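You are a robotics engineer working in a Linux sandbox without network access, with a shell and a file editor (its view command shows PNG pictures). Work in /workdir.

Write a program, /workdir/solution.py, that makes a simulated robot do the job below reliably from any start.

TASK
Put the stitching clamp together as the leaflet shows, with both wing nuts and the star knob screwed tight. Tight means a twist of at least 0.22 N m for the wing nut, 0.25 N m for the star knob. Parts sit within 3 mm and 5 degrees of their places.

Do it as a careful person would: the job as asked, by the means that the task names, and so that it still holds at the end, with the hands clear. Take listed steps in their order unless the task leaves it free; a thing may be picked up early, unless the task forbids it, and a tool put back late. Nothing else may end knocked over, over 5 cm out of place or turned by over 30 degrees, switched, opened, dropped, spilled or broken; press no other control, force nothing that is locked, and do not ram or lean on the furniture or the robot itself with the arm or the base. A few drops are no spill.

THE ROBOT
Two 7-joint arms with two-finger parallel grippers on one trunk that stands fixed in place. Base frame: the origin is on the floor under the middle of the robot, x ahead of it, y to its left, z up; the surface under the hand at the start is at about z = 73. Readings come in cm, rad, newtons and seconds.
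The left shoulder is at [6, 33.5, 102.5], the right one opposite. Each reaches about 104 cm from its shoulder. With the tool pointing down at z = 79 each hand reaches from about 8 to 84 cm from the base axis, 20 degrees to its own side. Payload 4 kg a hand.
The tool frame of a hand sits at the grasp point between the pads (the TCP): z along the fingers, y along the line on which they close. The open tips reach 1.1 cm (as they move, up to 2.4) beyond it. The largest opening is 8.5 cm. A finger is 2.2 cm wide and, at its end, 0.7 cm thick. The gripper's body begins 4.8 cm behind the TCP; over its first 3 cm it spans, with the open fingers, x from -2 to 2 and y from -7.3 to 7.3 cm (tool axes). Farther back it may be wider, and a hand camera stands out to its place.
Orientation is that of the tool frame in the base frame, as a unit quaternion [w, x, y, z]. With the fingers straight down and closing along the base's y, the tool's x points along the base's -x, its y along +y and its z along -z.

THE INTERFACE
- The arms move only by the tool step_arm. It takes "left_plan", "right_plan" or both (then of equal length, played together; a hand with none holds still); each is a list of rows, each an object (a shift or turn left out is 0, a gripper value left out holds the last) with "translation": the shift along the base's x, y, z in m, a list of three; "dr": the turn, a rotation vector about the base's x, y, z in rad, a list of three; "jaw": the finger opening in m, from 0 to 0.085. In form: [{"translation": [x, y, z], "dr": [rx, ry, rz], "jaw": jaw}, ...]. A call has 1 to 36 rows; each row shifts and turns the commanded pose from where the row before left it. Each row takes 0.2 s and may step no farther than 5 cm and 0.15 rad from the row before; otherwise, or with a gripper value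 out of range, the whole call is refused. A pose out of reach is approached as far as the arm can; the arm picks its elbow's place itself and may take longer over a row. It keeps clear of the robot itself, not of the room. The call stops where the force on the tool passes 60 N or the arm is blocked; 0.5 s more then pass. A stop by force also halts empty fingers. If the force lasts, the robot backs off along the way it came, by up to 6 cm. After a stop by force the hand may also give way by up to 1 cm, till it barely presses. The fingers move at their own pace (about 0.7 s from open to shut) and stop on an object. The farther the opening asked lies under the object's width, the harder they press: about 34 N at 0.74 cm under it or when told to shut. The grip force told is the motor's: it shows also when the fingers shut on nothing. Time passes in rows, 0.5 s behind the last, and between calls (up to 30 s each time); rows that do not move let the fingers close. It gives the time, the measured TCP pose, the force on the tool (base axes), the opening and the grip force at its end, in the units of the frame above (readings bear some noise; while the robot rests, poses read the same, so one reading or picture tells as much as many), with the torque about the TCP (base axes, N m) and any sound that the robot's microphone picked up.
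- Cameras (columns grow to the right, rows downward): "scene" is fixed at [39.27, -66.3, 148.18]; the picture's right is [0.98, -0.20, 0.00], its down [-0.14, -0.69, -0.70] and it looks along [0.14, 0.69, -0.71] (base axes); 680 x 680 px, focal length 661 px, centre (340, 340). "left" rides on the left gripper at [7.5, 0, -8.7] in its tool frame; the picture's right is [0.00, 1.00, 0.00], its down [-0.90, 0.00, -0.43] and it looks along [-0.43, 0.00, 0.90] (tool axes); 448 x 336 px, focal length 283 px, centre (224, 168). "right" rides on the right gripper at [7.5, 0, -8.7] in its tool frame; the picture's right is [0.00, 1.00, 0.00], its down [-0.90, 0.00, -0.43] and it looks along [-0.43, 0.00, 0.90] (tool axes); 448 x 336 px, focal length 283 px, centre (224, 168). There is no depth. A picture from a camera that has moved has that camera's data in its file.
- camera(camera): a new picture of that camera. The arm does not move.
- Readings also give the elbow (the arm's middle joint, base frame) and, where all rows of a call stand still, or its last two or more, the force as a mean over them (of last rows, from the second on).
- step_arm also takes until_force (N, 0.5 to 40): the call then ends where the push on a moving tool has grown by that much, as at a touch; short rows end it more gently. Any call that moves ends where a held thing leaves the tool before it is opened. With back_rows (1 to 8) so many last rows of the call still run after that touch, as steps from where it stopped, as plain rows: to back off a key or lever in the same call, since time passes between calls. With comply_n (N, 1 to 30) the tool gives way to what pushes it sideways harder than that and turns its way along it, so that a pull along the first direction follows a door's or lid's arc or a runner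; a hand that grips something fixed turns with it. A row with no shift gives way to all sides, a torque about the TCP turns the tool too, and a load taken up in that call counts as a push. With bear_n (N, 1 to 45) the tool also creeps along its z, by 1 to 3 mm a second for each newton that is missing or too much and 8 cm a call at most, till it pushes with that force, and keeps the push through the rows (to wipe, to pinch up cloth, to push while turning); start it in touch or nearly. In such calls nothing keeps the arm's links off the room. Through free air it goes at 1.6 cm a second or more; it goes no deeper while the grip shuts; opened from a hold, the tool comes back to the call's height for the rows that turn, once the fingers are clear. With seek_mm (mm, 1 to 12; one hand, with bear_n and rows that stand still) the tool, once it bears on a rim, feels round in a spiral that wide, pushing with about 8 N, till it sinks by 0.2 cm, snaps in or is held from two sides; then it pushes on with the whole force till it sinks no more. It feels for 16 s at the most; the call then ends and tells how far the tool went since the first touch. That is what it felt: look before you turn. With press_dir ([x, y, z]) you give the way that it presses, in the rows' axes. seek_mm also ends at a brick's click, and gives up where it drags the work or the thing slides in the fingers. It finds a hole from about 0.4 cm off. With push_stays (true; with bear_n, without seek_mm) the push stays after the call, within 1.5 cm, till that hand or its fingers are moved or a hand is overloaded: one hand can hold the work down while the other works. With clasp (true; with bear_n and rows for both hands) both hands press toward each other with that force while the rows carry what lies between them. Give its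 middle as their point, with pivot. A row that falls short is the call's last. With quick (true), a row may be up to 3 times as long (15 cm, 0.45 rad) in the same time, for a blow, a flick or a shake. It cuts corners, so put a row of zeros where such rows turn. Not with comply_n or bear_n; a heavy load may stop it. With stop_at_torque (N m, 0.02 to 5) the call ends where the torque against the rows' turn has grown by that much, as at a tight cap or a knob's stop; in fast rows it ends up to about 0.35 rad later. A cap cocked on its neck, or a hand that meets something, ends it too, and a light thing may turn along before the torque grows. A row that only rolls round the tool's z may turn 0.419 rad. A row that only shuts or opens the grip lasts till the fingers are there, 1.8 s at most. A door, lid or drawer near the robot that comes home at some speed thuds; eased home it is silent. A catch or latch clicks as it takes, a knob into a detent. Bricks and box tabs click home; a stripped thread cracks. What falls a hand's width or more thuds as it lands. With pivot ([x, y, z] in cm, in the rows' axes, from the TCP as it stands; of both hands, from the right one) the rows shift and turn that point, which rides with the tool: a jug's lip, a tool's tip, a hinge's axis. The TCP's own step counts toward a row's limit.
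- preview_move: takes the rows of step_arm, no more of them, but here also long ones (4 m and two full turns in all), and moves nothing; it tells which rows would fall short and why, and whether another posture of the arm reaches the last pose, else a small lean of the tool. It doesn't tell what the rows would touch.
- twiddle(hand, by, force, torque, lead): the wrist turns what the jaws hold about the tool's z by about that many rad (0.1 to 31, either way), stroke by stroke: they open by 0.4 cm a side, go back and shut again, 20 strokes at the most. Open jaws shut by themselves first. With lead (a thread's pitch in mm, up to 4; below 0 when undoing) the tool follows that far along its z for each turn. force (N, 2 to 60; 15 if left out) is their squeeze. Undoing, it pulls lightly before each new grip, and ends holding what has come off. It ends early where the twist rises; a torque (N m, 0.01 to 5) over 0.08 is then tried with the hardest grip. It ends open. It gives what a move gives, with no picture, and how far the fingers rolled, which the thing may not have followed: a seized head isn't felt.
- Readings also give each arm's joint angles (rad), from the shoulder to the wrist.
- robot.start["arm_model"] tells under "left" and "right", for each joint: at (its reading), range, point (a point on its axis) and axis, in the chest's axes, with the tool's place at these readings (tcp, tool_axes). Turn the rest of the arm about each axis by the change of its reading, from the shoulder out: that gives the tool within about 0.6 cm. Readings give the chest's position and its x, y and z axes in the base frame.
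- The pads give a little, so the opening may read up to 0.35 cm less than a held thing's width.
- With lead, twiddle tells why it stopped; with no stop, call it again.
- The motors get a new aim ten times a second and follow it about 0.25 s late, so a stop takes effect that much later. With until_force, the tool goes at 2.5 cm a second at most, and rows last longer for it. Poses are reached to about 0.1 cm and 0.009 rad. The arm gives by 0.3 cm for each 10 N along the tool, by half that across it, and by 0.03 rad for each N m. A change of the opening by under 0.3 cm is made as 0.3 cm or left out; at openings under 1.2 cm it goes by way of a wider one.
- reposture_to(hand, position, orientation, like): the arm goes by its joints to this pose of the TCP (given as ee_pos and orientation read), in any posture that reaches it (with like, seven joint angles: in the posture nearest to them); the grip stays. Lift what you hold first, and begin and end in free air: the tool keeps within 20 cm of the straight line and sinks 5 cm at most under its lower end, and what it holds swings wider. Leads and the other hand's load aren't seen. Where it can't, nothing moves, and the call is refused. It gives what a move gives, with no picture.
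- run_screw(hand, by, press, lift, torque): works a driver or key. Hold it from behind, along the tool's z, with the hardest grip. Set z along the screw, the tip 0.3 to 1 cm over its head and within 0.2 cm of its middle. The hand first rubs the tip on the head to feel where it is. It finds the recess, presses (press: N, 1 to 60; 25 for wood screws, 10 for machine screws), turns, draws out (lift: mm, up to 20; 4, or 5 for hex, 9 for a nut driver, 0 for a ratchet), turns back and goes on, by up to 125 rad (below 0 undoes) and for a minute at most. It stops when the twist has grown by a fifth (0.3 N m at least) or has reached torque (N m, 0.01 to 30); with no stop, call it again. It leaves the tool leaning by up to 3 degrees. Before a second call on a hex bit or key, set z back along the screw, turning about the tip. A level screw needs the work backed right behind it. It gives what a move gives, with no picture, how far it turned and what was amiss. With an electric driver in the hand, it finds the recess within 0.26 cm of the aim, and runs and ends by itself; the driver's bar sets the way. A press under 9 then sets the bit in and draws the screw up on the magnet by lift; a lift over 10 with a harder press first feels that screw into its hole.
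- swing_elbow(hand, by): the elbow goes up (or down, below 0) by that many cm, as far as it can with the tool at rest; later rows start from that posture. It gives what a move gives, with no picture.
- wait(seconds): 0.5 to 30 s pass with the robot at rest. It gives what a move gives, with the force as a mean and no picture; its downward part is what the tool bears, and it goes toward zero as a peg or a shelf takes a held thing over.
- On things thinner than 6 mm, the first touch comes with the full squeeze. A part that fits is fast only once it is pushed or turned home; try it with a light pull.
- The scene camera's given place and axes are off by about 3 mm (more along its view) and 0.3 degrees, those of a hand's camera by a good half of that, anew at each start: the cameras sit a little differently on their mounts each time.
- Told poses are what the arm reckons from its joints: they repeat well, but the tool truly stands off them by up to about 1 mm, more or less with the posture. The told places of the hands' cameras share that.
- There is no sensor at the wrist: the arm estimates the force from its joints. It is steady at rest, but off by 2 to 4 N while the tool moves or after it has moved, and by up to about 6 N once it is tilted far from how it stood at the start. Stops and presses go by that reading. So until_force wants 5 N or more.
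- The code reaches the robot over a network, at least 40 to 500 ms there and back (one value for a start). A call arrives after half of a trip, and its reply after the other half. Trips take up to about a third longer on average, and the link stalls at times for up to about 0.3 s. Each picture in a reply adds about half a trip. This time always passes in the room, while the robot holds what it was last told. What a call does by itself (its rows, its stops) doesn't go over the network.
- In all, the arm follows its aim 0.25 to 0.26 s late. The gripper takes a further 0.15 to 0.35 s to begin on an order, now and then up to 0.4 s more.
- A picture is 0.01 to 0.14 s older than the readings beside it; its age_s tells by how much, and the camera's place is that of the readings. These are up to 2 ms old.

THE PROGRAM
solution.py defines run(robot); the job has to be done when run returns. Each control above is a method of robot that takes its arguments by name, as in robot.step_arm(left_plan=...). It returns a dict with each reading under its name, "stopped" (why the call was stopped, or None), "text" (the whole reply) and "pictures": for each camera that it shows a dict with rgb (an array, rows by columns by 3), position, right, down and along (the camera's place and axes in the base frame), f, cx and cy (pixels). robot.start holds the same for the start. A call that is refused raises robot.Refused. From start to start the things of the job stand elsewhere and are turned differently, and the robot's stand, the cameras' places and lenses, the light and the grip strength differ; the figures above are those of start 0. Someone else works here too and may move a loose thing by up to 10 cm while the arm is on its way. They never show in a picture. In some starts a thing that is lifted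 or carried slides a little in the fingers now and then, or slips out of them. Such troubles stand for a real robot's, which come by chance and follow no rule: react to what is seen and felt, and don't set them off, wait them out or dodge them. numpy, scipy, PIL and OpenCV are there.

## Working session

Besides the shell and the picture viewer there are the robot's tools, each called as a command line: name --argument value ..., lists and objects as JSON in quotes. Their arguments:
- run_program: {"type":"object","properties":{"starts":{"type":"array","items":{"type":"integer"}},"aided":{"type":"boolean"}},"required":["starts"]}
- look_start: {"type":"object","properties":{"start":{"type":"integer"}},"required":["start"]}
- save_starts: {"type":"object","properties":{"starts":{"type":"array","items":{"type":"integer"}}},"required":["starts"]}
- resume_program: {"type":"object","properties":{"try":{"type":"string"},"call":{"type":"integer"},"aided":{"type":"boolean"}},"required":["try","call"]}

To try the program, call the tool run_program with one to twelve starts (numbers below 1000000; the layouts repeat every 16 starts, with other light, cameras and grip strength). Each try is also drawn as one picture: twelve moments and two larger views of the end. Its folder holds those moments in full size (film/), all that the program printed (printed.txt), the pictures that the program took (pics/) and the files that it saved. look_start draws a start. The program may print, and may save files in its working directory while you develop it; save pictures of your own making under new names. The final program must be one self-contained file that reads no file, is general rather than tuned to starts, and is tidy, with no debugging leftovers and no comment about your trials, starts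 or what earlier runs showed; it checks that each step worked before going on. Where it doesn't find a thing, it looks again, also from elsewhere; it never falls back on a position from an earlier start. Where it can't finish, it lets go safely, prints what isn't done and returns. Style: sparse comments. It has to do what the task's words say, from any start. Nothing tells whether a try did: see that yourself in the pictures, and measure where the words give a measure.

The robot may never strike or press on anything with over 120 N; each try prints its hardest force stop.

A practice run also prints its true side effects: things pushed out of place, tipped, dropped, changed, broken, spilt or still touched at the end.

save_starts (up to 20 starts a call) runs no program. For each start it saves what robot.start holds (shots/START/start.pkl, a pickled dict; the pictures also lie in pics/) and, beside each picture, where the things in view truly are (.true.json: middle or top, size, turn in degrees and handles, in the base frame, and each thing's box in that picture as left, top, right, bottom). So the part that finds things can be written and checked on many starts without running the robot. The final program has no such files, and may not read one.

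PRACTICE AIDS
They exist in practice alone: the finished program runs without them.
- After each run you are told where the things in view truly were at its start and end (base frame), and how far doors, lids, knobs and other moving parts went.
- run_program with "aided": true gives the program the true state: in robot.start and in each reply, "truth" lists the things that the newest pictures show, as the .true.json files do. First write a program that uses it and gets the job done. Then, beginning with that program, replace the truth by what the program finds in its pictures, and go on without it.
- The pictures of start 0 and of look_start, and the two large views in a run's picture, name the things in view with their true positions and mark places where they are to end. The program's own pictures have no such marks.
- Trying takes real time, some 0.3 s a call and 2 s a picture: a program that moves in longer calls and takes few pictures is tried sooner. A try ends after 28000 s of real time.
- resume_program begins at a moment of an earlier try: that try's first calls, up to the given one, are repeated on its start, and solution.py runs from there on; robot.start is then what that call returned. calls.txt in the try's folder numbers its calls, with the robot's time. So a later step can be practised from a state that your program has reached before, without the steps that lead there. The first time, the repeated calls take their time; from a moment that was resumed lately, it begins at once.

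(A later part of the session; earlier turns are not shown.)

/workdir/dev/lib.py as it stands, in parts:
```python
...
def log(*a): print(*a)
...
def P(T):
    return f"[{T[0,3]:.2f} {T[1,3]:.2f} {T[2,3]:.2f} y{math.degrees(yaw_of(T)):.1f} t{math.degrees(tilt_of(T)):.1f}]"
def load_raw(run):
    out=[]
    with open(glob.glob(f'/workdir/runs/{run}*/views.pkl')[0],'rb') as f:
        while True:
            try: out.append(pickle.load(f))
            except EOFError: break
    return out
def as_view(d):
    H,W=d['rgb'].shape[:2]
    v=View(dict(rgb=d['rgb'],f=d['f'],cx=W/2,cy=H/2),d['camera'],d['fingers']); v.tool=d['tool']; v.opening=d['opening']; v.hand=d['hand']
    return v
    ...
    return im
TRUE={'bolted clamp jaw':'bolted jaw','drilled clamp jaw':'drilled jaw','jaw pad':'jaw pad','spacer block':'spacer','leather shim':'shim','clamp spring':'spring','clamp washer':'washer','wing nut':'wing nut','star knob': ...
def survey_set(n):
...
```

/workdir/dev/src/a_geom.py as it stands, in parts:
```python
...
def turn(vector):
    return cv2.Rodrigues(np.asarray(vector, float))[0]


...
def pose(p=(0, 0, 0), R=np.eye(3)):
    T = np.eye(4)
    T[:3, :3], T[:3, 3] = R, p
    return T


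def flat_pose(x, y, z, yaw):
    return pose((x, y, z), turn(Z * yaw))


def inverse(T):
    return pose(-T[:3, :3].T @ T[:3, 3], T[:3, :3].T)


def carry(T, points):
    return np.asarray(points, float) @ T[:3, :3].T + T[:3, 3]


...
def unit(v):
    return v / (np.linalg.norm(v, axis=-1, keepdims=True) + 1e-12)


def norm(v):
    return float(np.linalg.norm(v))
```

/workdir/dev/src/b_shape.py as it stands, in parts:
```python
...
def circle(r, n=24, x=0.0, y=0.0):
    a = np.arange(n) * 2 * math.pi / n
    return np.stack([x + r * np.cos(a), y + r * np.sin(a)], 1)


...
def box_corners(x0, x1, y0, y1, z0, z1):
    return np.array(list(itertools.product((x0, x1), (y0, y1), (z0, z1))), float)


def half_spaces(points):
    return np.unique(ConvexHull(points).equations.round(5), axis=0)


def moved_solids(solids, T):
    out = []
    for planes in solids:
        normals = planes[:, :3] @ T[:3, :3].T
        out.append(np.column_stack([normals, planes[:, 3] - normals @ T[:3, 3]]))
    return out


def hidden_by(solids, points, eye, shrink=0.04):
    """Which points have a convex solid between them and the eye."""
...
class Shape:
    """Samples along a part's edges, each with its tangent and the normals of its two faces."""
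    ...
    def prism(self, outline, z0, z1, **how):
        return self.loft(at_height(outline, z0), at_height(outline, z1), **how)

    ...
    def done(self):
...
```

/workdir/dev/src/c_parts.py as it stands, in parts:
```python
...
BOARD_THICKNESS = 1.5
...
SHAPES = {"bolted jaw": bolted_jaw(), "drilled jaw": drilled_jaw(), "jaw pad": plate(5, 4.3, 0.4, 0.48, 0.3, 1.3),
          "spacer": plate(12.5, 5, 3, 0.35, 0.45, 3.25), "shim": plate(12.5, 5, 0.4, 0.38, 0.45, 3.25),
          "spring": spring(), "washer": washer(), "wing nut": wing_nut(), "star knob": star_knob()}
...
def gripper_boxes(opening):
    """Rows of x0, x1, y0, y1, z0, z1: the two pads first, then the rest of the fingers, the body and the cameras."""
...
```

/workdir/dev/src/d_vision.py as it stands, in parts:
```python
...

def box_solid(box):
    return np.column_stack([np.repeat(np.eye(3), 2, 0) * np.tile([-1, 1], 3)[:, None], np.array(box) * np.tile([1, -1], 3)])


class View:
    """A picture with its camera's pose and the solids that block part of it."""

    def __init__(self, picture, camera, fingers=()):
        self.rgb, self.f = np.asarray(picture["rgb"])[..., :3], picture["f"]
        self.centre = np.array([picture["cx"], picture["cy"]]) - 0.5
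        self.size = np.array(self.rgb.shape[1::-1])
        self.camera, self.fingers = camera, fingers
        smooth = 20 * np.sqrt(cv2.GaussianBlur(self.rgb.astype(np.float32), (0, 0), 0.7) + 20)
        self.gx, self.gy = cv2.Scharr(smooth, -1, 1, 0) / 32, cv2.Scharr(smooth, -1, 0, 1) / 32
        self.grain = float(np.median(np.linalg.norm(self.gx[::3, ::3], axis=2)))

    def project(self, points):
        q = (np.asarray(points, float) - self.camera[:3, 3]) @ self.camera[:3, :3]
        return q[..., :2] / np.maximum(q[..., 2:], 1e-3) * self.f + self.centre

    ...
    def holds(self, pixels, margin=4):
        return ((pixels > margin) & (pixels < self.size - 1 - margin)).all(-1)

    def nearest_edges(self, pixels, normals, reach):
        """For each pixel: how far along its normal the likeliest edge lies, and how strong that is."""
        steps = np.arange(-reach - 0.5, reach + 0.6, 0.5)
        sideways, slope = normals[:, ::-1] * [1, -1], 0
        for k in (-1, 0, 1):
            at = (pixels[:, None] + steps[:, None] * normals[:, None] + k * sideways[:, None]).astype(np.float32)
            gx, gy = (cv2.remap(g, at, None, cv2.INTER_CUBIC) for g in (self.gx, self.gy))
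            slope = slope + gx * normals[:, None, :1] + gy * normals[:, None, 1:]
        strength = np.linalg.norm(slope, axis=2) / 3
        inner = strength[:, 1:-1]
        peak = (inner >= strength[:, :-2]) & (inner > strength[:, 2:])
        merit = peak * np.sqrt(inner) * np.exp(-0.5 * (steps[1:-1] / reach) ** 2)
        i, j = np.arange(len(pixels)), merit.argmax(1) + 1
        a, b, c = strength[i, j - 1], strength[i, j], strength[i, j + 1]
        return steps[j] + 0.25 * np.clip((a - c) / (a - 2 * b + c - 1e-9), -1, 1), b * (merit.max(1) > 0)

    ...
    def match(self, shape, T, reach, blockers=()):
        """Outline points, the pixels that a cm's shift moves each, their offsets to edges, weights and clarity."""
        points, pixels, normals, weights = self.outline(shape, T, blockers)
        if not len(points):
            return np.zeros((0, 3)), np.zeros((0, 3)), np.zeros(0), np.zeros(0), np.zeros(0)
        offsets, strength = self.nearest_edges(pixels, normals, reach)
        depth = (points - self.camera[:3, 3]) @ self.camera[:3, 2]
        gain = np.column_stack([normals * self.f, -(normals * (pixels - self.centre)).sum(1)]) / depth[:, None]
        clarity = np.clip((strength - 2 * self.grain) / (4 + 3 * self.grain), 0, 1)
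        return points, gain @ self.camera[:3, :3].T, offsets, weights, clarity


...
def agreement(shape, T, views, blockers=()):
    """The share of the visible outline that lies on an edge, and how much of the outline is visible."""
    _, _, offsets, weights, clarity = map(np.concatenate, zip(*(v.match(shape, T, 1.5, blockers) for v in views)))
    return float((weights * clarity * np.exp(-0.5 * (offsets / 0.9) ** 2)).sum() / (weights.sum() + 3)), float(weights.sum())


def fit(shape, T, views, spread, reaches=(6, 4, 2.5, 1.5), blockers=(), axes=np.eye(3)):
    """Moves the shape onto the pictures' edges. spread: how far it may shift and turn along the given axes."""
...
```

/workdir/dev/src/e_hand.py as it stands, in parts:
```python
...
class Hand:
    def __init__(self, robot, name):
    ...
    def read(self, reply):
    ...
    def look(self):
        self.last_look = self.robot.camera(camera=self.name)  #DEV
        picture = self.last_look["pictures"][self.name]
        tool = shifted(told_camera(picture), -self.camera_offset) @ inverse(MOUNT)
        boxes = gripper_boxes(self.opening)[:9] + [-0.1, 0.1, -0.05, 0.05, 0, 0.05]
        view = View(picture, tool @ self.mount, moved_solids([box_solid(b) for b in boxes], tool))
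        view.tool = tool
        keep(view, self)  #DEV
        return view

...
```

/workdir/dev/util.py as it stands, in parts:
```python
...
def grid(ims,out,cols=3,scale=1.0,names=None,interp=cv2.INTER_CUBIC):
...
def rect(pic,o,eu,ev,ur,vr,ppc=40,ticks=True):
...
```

View /workdir/v/a.png

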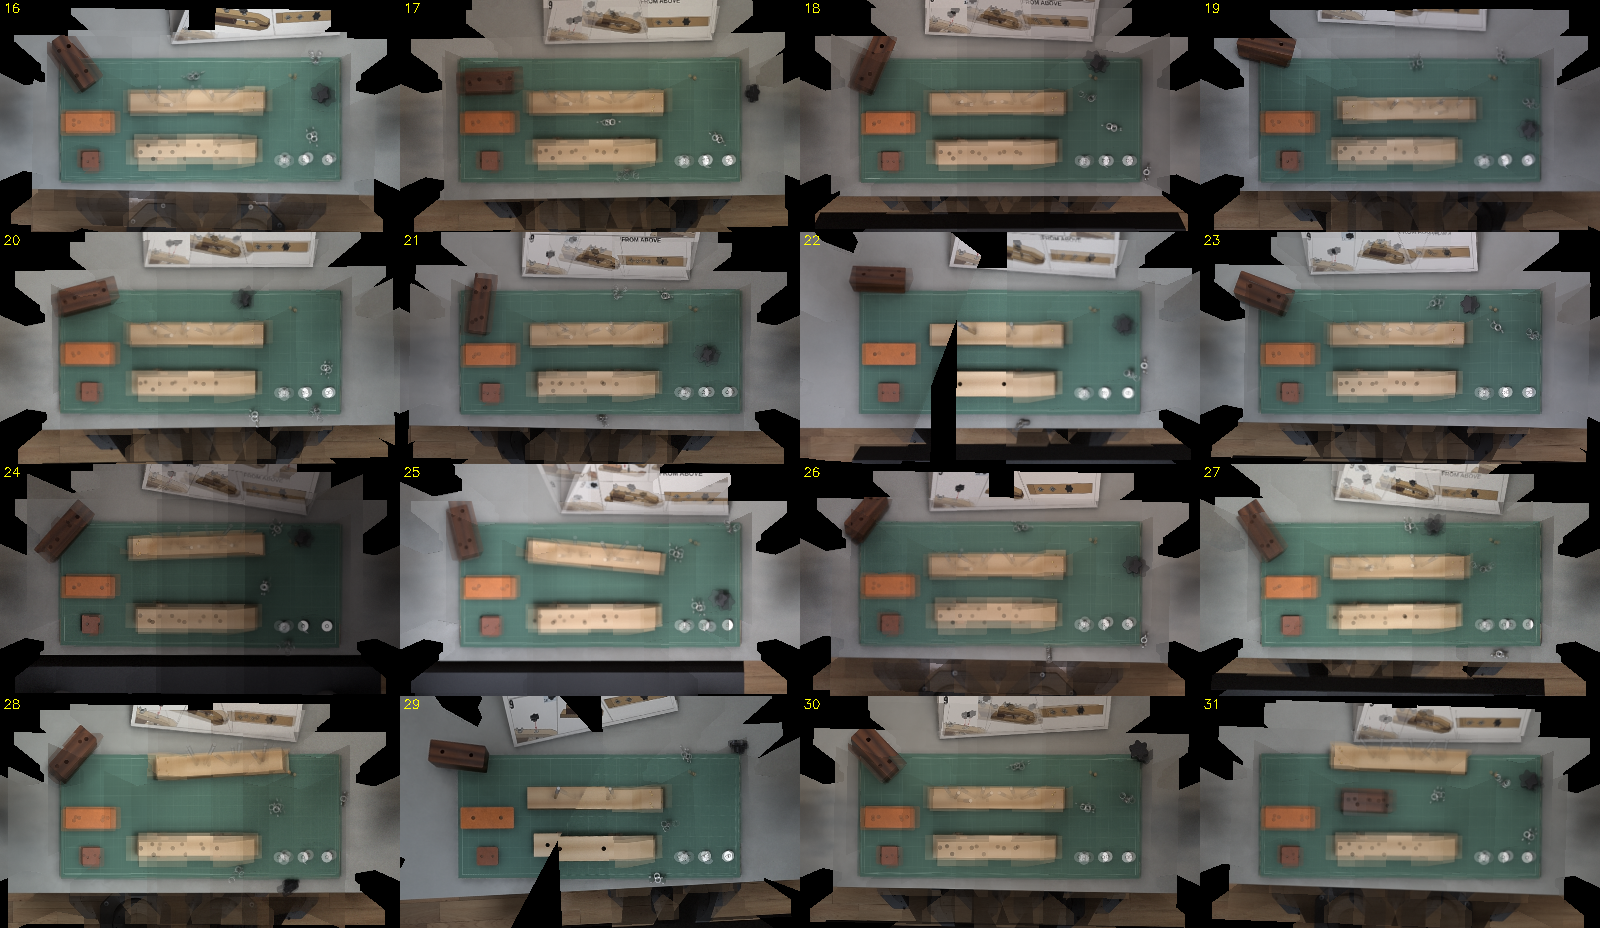

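```bash
cd /workdir; cat > /tmp/s.py <<'EOF'
import sys; sys.path.insert(0,'/workdir/dev')
from lib import *
from util import rect
V=[as_view(d) for d in load_raw('007_start4')]
print(len(V))
B=flat_pose(47.3,5.6,74.5,math.radians(-91))
def pic(v): return dict(rgb=v.rgb,f=v.f,cx=v.centre[0]+.5,cy=v.centre[1]+.5,position=v.camera[:3,3],right=v.camera[:3,0],down=v.camera[:3,1],along=v.camera[:3,2])
ims=[];names=[]
for i,v in enumerate(V):
    if i>30:
        for y in(-9,8):
            p=carry(B,[y,-7,2.4]); u=v.project(p)
            if v.holds(u,40) and not hidden_by(v.fingers,p[None],v.camera[:3,3])[0]: ims.append(rect(pic(v),carry(B,[0,0,2.37]),B[:3,0],B[:3,1],(y-6,y+6),(-13,-1),ppc=30)); names.append(i)
print(names)
grid(ims[:12],'/workdir/v/a.png',cols=4,names=names)
EOF
python /tmp/s.py
```

```text
56
[33, 35, 36, 39, 40, 42, 45, 47, 48]
```

View /workdir/v/a.png

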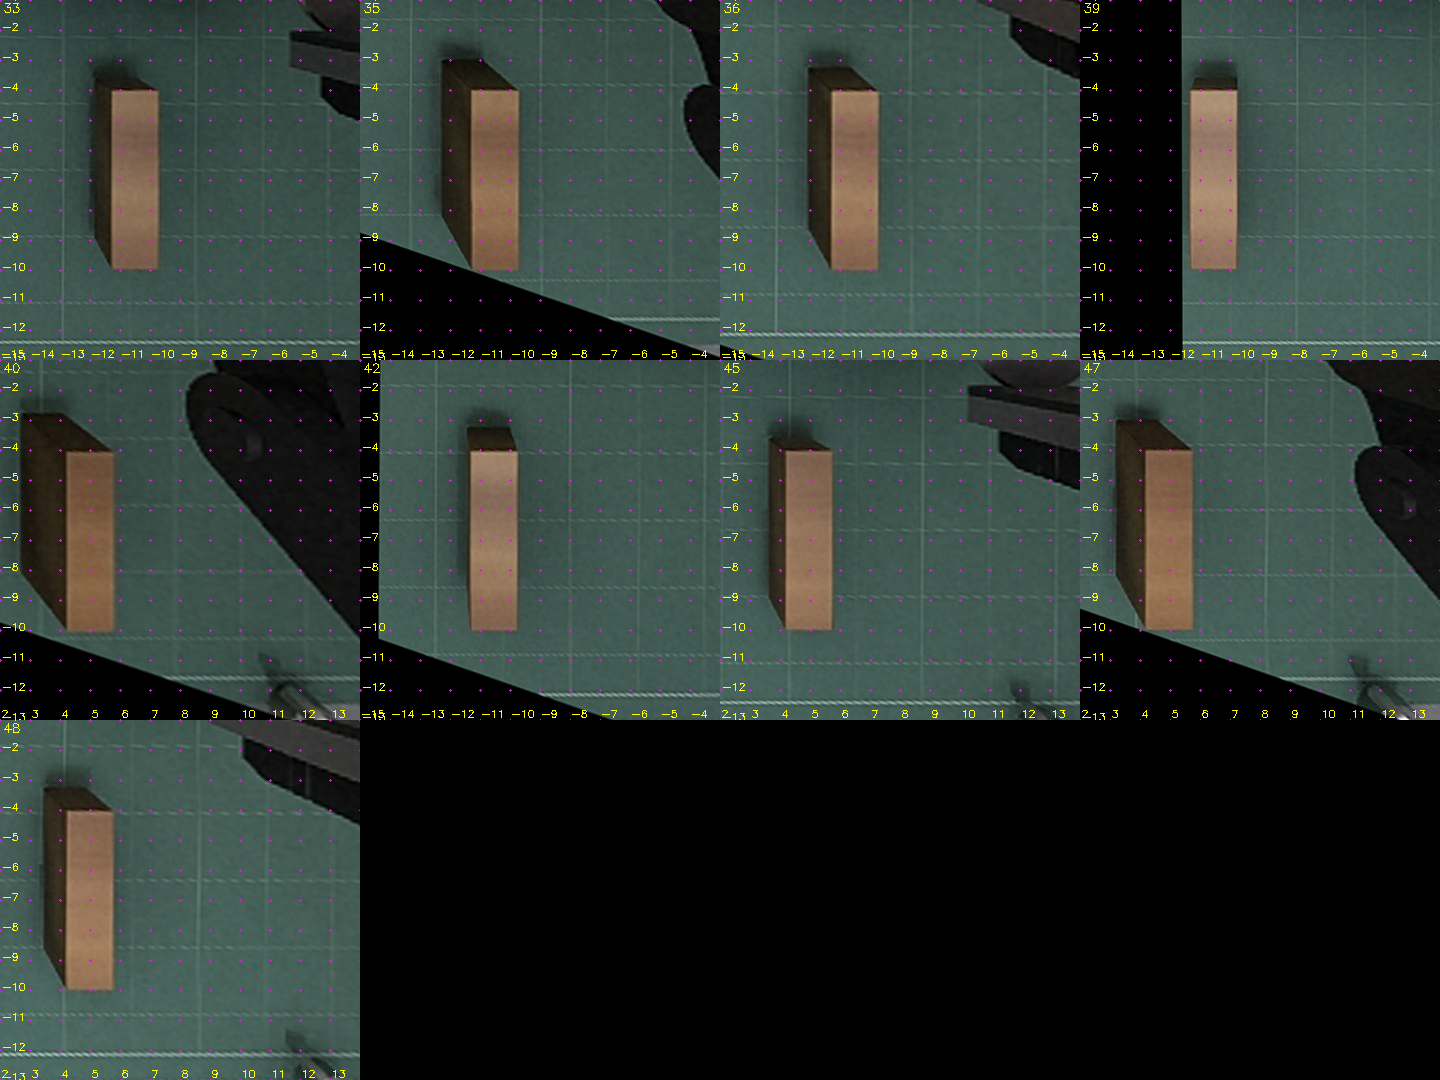

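```bash
cd /workdir/dev; python - <<'EOF'
s=open('src/d_vision.py').read()
s=s.replace('''    def __init__(self, picture, camera, fingers=()):
        self.rgb, self.f = np.asarray(picture["rgb"])[..., :3], picture["f"]''','''    def __init__(self, picture, camera, fingers=()):
        self.rgb, self.f = np.ascontiguousarray(picture["rgb"][..., :3]), picture["f"]''')
open('src/d_vision.py','w').write(s)
EOF
cat > src/f_find.py <<'EOF'


# ---------------------------------------------------------------- finding things

CELL = 0.25
BOARD = Shape(1.0).prism(np.array([(-35, -15), (35, -15), (35, 15), (-35, 15)]), -BOARD_THICKNESS, 0, rims=(0, 1), sides=0).done()
FIXTURES = [box_corners(-11.3, -9.7, -10, -4, 0, 2.37), box_corners(4.2, 5.8, -10, -4, 0, 2.37),
            box_corners(22.6, 23.4, 9.1, 9.9, 0, 1.2)]
SUPPORT = {"drilled jaw": 0.75, "shim": 0.8, "jaw pad": 0.8, "washer": 0.8}
LEAFLET = (42.0, 26.5, 0.5)
# log red/green, log green/blue and log brightness against the board's green; then length, width and height of the top face
LOOKS = {"bolted jaw": ((0.46, 0.13, 0.36), 34.5, 5, 1.9), "drilled jaw": ((0.44, 0.1, 0.5), 31, 5, 4.0),
         "spacer": ((0.62, 0.05, -0.7), 12.5, 5, 2.6), "shim": ((0.76, 0.32, 0.0), 12.5, 5, 1.0),
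         "jaw pad": ((0.66, 0.05, -0.2), 5, 4.3, 1.0)}
SPIN = {"washer": 0, "spring": 0, "wing nut": math.pi, "star knob": math.pi / 3}


def tint_of(rgb):
    light = np.log(cv2.GaussianBlur(rgb.astype(np.float32), (0, 0), 1.0) + 1)
    return np.dstack([light[..., 0] - light[..., 1], light[..., 1] - light[..., 2], light[..., 1]])


def greenness(tint):
    return ((tint[..., 0] < -0.13) & (tint[..., 1] > -0.04) & (tint[..., 2] > 2.7)).astype(np.float32)


def plan_of(views, images, frame, xs, ys, z, covers=()):
    """The mean of the views' images on a level plane, and in how many views each cell shows."""
    gx, gy = np.meshgrid(xs, ys)
    points = carry(frame, np.dstack([gx, gy, np.full_like(gx, z)]))
    total, count = np.zeros(gx.shape), np.zeros(gx.shape)
    for view, image in zip(views, images):
        pixels = view.project(points).astype(np.float32)
        seen = cv2.remap(view.uncovered(covers), pixels, None, cv2.INTER_NEAREST)
        total += seen * cv2.remap(image, pixels, None, cv2.INTER_LINEAR)
        count += seen
    return (total / np.maximum(count, 1)).astype(np.float32), count


def turned_plans(plan, xs, ys, yaws):
    """For each yaw: the plan resampled with its columns along that yaw, and the map from its cells to x, y."""
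    n = int(math.hypot(len(xs), len(ys)))
    for yaw in yaws:
        R = turn(Z * yaw)[:2, :2]
        M = np.column_stack([R, np.array([len(xs), len(ys)]) / 2 - R @ [n / 2, n / 2]])
        place = M * CELL + [[0, 0, xs[0]], [0, 0, ys[0]]]
        yield yaw, cv2.warpAffine(plan, M, (n, n), flags=cv2.INTER_LINEAR | cv2.WARP_INVERSE_MAP), place


def box_mean(plan, length, width):
    return cv2.blur(plan, (int(length / CELL) | 1, int(width / CELL) | 1))


def oblongs(plan, xs, ys, length, width, yaws, count):
    """The best places for a filled oblong with nothing round it: (score, x, y, yaw) each."""
    share, found = length * width / ((length + 2) * (width + 2)), []
    for yaw, image, place in turned_plans(plan, xs, ys, yaws):
        inside = box_mean(image, length, width)
        score = inside - 0.7 * (box_mean(image, length + 2, width + 2) - share * inside) / (1 - share)
        for _ in range(count):
            _, best, _, at = cv2.minMaxLoc(score)
            found.append((best, *(place @ [*at, 1]), yaw))
            cv2.circle(score, at, int(length / 2 / CELL) if count == 1 else int(4 / CELL), 0, -1)
    kept = []
    for one in sorted(found, reverse=True):
        if one[0] > 0.15 and all(math.dist(one[1:3], other[1:3]) > 4 for other in kept):
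            kept.append(one)
    return kept[:count]


def find_board(views, table_z):
    xs, ys = np.arange(10, 90, CELL), np.arange(-70, 70, CELL)
    plan, _ = plan_of(views, [greenness(v.tint) for v in views], np.eye(4), xs, ys, table_z + BOARD_THICKNESS)
    for _, x, y, yaw in oblongs(plan, xs, ys, 70, 30, np.radians(np.arange(-130, -49, 1.5)), 1):
        return fit(BOARD, flat_pose(x, y, table_z + BOARD_THICKNESS, yaw), views, [1, 1, 0.2, 0, 0, 0.03], (8, 5, 3, 2, 1.5))
    return None, 0


def find_leaflet(views, board, covers):
    """The middle of the leaflet's foot, with x along it: the nearest long straight edge behind the board."""
    xs, ys = np.arange(-55, 55, CELL), np.arange(15.5, 40, CELL)
    images = [v.edges_along(v.camera[:3, :3].T @ board[:3, 0]) for v in views]
    plan, _ = plan_of(views, images, board, xs, ys, -BOARD_THICKNESS, covers)
    found = []
    for yaw, image, place in turned_plans(plan, xs, ys, np.radians(np.arange(-20, 20.1, 0.5))):
        score = box_mean(image, LEAFLET[0], CELL)
        for row in np.flatnonzero(score.max(1) > 0.2):
            found.append((score[row].max(), *(place @ [score[row].argmax(), row, 1]), yaw))
    if not found:
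        return None
    best = max(found)[0]
    nearest = min(one[2] for one in found if one[0] > 0.75 * best)
    _, x, y, yaw = max(one for one in found if one[2] < nearest + 0.6)
    return board @ flat_pose(x, y, -BOARD_THICKNESS, yaw)


def leaflet_corners(foot):
    width, height, lean = LEAFLET
    side = [(-0.3, 0), (height * lean - 0.3, height), (19.5, 0)]
    return carry(foot, [(x, y, z) for x in (-width / 2 - 1, width / 2 + 1) for y, z in side])


def spots(views, board, covers):
    """Places where the pictures show something small: (strength, x, y) in the base frame, the strongest first."""
    xs, ys = np.arange(-55, 55, CELL), np.arange(-20, 32, CELL)
    plans = [plan_of(views, [v.busy() for v in views], board, xs, ys, z, covers) for z in (0.7, 0.7 - BOARD_THICKNESS)]
    plan = np.max([p * n / (n + 0.3) for p, n in plans], 0).astype(np.float32)
    found = []
    while len(found) < 30:
        _, best, _, at = cv2.minMaxLoc(plan)
        if best < 0.03:
            break
        cv2.circle(plan, at, int(1.9 / CELL), 0, -1)
        found.append((best, *carry(board, [xs[at[0]], ys[at[1]], 0])[:2]))
    return found


def turns_for(kind, heading, upright):
    if kind in LOOKS:
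        yaws = [heading + a + b for a in (0, math.pi)[:1 + kind.endswith(" jaw")] for b in (-0.06, 0, 0.06)]
        if kind == "jaw pad":
            yaws = np.arange(0, math.pi, 0.13)
        pitches, rolls = ((0,), (0,)) if upright else ((-0.26, -0.13, 0, 0.13, 0.26), (-0.4, -0.2, 0, 0.2, 0.4))
        if kind == "spacer" and not upright:
            rolls += (math.pi / 2,)
        return [turn(Z * y) @ turn(Y * p) @ turn(X * r) for y in yaws for p in pitches for r in rolls]
    if upright:
        return [turn(Z * a) for a in np.arange(0, SPIN[kind] + 1e-3, 0.2)]
    leans = [turn(tilt * np.array([math.cos(a), math.sin(a), 0]))
             for tilt in np.radians(np.arange(18, 181 if SPIN[kind] else 91, 18))
             for a in np.linspace(0, 2 * math.pi, 1 + int(19 * math.sin(tilt)), endpoint=False)]
    return [lean @ turn(Z * a) for lean in leans for a in np.arange(0, SPIN[kind] + 1e-3, 0.35)]


def recognise(kind, views, xy, board, heading=0.0, upright=True, span=1.2, blockers=()):
    """The pose near xy, resting on the board or the table, in which the part fits the pictures best; with its score."""
    shape, top = SHAPES[kind], board[2, 3]
    at = np.abs(carry(inverse(board), [*xy, top])[:2]) - (35, 15)
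    radius = norm(np.ptp(shape.hull, axis=0)) / 2 + span
    levels = [top] * bool(at.max() < span) + [top - BOARD_THICKNESS] * bool(at.max() > -radius)
    if kind in SUPPORT and upright and at.max() < 0:
        levels.append(top + SUPPORT[kind])
    steps = np.linspace(-span, span, 15)
    offsets = np.array(list(itertools.product(steps, steps, levels)))
    offsets += [*xy, 0]
    views = sorted((v for v in views if v.shows([*xy, top])), key=lambda v: norm(v.camera[:3, 3] - [*xy, top]))[:4]
    if not views:
        return None, 0.0, 0.0
    guesses = []
    for R in turns_for(kind, heading, upright):
        places = offsets - [*(R @ shape.middle)[:2], (shape.hull @ R[2]).min()]
        merit = sum(v.merits(shape, R, places, blockers) for v in views)
        guesses.append((merit.max(), pose(places[merit.argmax()], R)))
    guesses.sort(key=lambda g: -g[0])
    lean = 0.003 if upright else 0.15
    results = []
    for _, T in guesses[:2 if upright else 10]:
        T, _ = fit(shape, T, views, [0.3, 0.3, 0.08 if upright else 0.2, lean, lean, 0.15], (4, 2.5, 2, 1.5), blockers)
        share, length = agreement(shape, T, views, blockers)
        results.append((T, share, (share - 0.3) * length * shape.step / len(views)))
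    return max(results, key=lambda r: r[2])
EOF
python - <<'EOF'
s=open('/workdir/dev/src/d_vision.py').read()
s=s.replace('''        self.grain = float(np.median(np.linalg.norm(self.gx[::3, ::3], axis=2)))
''','''        self.grain = float(np.median(np.linalg.norm(self.gx[::3, ::3], axis=2)))
        self.tint, self.maps = tint_of(self.rgb), None
''')
s=s.replace('''    def nearest_edges(self''','''    def shows(self, point):
        return self.holds(self.project(point), 8) and not hidden_by(self.fingers, np.array([point]), self.camera[:3, 3])[0]

    def uncovered(self, covers=()):
        """1 where neither the fingers nor any of the given convex bodies show."""
        mask = np.ones(self.rgb.shape[:2], np.float32)
        for corners in [*self.covers, *covers]:
            outline = cv2.convexHull(np.clip(self.project(corners), -2e4, 2e4).astype(np.int32))
            cv2.fillConvexPoly(mask, outline, 0)
        return cv2.erode(mask, np.ones((5, 5)), borderValue=0)

    def clarity(self, strength):
        return np.clip((strength - 2 * self.grain) / (4 + 3 * self.grain), 0, 1)

    def edges_along(self, direction):
        """How clearly each pixel lies on an edge that runs in the given direction of the picture."""
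        c, s = (float(v) for v in unit(direction[:2]))
        over, along = (np.sqrt(((self.gx * a + self.gy * b) ** 2).sum(2)) for a, b in ((-s, c), (c, s)))
        return self.clarity(over - 0.8 * along)

    def busy(self):
        """How much edge there is round each pixel in all directions at once."""
        xx, yy, xy = ((a * b).sum(2) for a, b in ((self.gx, self.gx), (self.gy, self.gy), (self.gx, self.gy)))
        weight = self.clarity(np.sqrt(xx + yy)) / (xx + yy + 1e-6)
        sigma = 0.8 * self.f / max(self.camera[2, 3] - 74, 10)
        xx, yy, xy = (cv2.GaussianBlur(a * weight, (0, 0), sigma) for a in (xx, yy, xy))
        return xx + yy - np.sqrt((xx - yy) ** 2 + 4 * xy ** 2)

    def merits(self, shape, R, places, blockers):
        """For many places close together: by how much the shape's outline there lies on edges more than by chance."""
        if self.maps is None:
            maps = [cv2.GaussianBlur(self.edges_along(turn(Z * k * math.pi / 8)[:, 1]), (0, 0), 1.0) for k in range(8)]
            self.maps = np.array([m - 0.5 * cv2.GaussianBlur(m, (0, 0), 6) - 0.1 for m in maps])
        mean, middle = places.mean(0), R @ shape.middle
        _, pixels, normals, weights = self.outline(shape, pose(mean, R), blockers)
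        bins = np.rint(np.arctan2(normals[:, 1], normals[:, 0]) * 8 / math.pi).astype(int) % 8
        shifts = np.rint(self.project(places + middle) - self.project(mean + middle)).astype(int)
        pixels, (width, height) = np.rint(pixels).astype(int), self.size
        index = (bins * height + pixels[:, 1]) * width + pixels[:, 0] + (shifts[:, 1] * width + shifts[:, 0])[:, None]
        return self.maps.take(index, mode="clip") @ weights

    def nearest_edges(self''')
s=s.replace('''        clarity = np.clip((strength - 2 * self.grain) / (4 + 3 * self.grain), 0, 1)
        return points, gain @ self.camera[:3, :3].T, offsets, weights, clarity''','''        return points, gain @ self.camera[:3, :3].T, offsets, weights, self.clarity(strength)''')
s=s.replace('''    def __init__(self, picture, camera, fingers=()):''','''    def __init__(self, picture, camera, covers=()):''')
s=s.replace('''        self.camera, self.fingers = camera, fingers
''','''        self.camera, self.covers, self.fingers = camera, covers, [half_spaces(c) for c in covers]
''')
s=s[:s.index('def box_solid')]+s[s.index('class View'):]
open('/workdir/dev/src/d_vision.py','w').write(s)
s=open('/workdir/dev/src/e_hand.py').read()
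s=s.replace("moved_solids([box_solid(b) for b in boxes], tool))","[carry(tool, box_corners(*b)) for b in boxes])")
open('/workdir/dev/src/e_hand.py','w').write(s)
s=open('/workdir/dev/lib.py').read()
s=s.replace("d['camera'],d['fingers'])","d['camera'],[carry(d['tool'],box_corners(*b)) for b in gripper_boxes(d['opening'])[:9]+[-0.1,0.1,-0.05,0.05,0,0.05]])")
open('/workdir/dev/lib.py','w').write(s)
EOF
cat > off7.py <<'EOF'
from lib import *
import time
for n in map(int,sys.argv[1:]) if sys.argv[1:] else range(16,32):
    V,tags,things,meta=survey_set(n); S=V[:8]; t0=time.time()
    B,s=find_board([S[0],S[4]],73); b=things['board'][0]
    B,s2=fit(BOARD,B,S,[.5,.5,.2,0,0,.02])
    out=f"{n} board {P(B)} {s:.2f} {s2:.2f} true {b['centre'][:2]} {b['yaw']} {time.time()-t0:.1f}s"; t0=time.time()
    covers=[carry(B,BOARD.hull)]
    for k in('bolted jaw','spacer'):
        t=things[k][0]; T=flat_pose(*t['centre'][:2],t['foot_top_z'][0],math.radians(t['yaw'])); covers+=[carry(T,c) for c in SHAPES[k].corners]
    F=find_leaflet(S,B,covers)
    if 'leaflet' in things:
        t=things['leaflet'][0]; T=flat_pose(*t['centre'][:2],73,math.radians(t['yaw']))@pose((0,-9.65,0)); out+=' leaflet err '+P(inverse(T)@F)
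    else: out+=' leaflet '+P(F)
    print(out,f'{time.time()-t0:.1f}s')
EOF
python off7.py
```

```text
16 board [56.39 1.84 74.18 y-88.8 t0.0] 0.89 0.83 true [56.4, 1.8] -89.0 0.3s leaflet err [0.31 0.54 -0.32 y0.2 t0.0] 0.1s
17 board [47.87 4.19 74.25 y-90.9 t0.0] 0.87 0.85 true [47.9, 4.1] -91.0 0.3s leaflet err [0.30 0.34 -0.25 y0.1 t0.0] 0.1s
18 board [42.50 -0.40 74.24 y-89.9 t0.0] 0.89 0.87 true [42.5, -0.4] -90.0 0.2s leaflet err [0.15 0.29 -0.26 y0.6 t0.0] 0.1s
19 board [51.03 6.71 74.21 y-90.0 t0.0] 0.81 0.75 true [51.1, 6.6] -90.0 0.2s leaflet err [-0.13 0.27 -0.29 y-0.5 t0.0] 0.1s
20 board [47.35 5.60 74.23 y-91.2 t0.0] 0.88 0.81 true [47.3, 5.6] -91.0 0.2s leaflet err [0.19 0.45 -0.27 y-0.2 t0.0] 0.1s
21 board [47.49 -5.59 74.28 y-88.9 t0.0] 0.91 0.87 true [47.5, -5.6] -89.0 0.2s leaflet err [-0.11 0.47 -0.22 y-0.4 t0.0] 0.1s
22 board [42.49 9.62 74.14 y-90.1 t0.0] 0.81 0.82 true [42.5, 9.6] -90.0 0.2s leaflet err [-0.03 0.56 -0.36 y-0.6 t0.0] 0.1s
23 board [46.77 3.79 74.24 y-89.1 t0.0] 0.93 0.88 true [46.7, 3.8] -89.0 0.2s leaflet err [-0.02 0.44 -0.26 y0.4 t0.0] 0.1s
24 board [36.16 -1.45 74.22 y-90.5 t0.0] 0.72 0.77 true [36.2, -1.5] -90.0 0.2s leaflet err [0.10 0.45 -0.28 y0.0 t0.0] 0.1s
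25 board [37.36 -5.26 74.22 y-90.0 t0.0] 0.55 0.60 true [37.5, -10.4] -90.0 0.2s leaflet err [0.01 0.23 -0.28 y-0.0 t0.0] 0.1s
26 board [57.43 -0.05 74.22 y-89.0 t0.0] 0.84 0.78 true [57.4, -0.1] -89.0 0.2s leaflet err [0.19 0.36 -0.28 y0.5 t0.0] 0.1s
27 board [42.50 -6.24 74.18 y-88.9 t0.0] 0.64 0.63 true [42.6, -9.8] -89.0 0.2s leaflet err [-0.34 0.51 -0.32 y0.1 t0.0] 0.1s
28 board [52.42 -5.19 74.27 y-90.0 t0.0] 0.70 0.64 true [52.5, -5.4] -90.0 0.2s leaflet err [-0.09 0.40 -0.23 y0.5 t0.0] 0.1s
29 board [46.76 9.77 74.17 y-92.6 t0.0] 0.83 0.80 true [46.8, 9.7] -93.0 0.2s leaflet err [0.13 0.58 -0.33 y0.9 t0.0] 0.1s
30 board [47.03 2.01 74.24 y-89.4 t0.0] 0.89 0.85 true [47.0, 1.9] -89.0 0.2s leaflet err [-0.12 0.55 -0.26 y-0.9 t0.0] 0.1s
31 board [51.77 -0.77 74.16 y-88.4 t0.0] 0.69 0.66 true [51.8, -0.8] -88.0 0.2s leaflet err [0.26 0.49 -0.34 y0.1 t0.0] 0.1s
```

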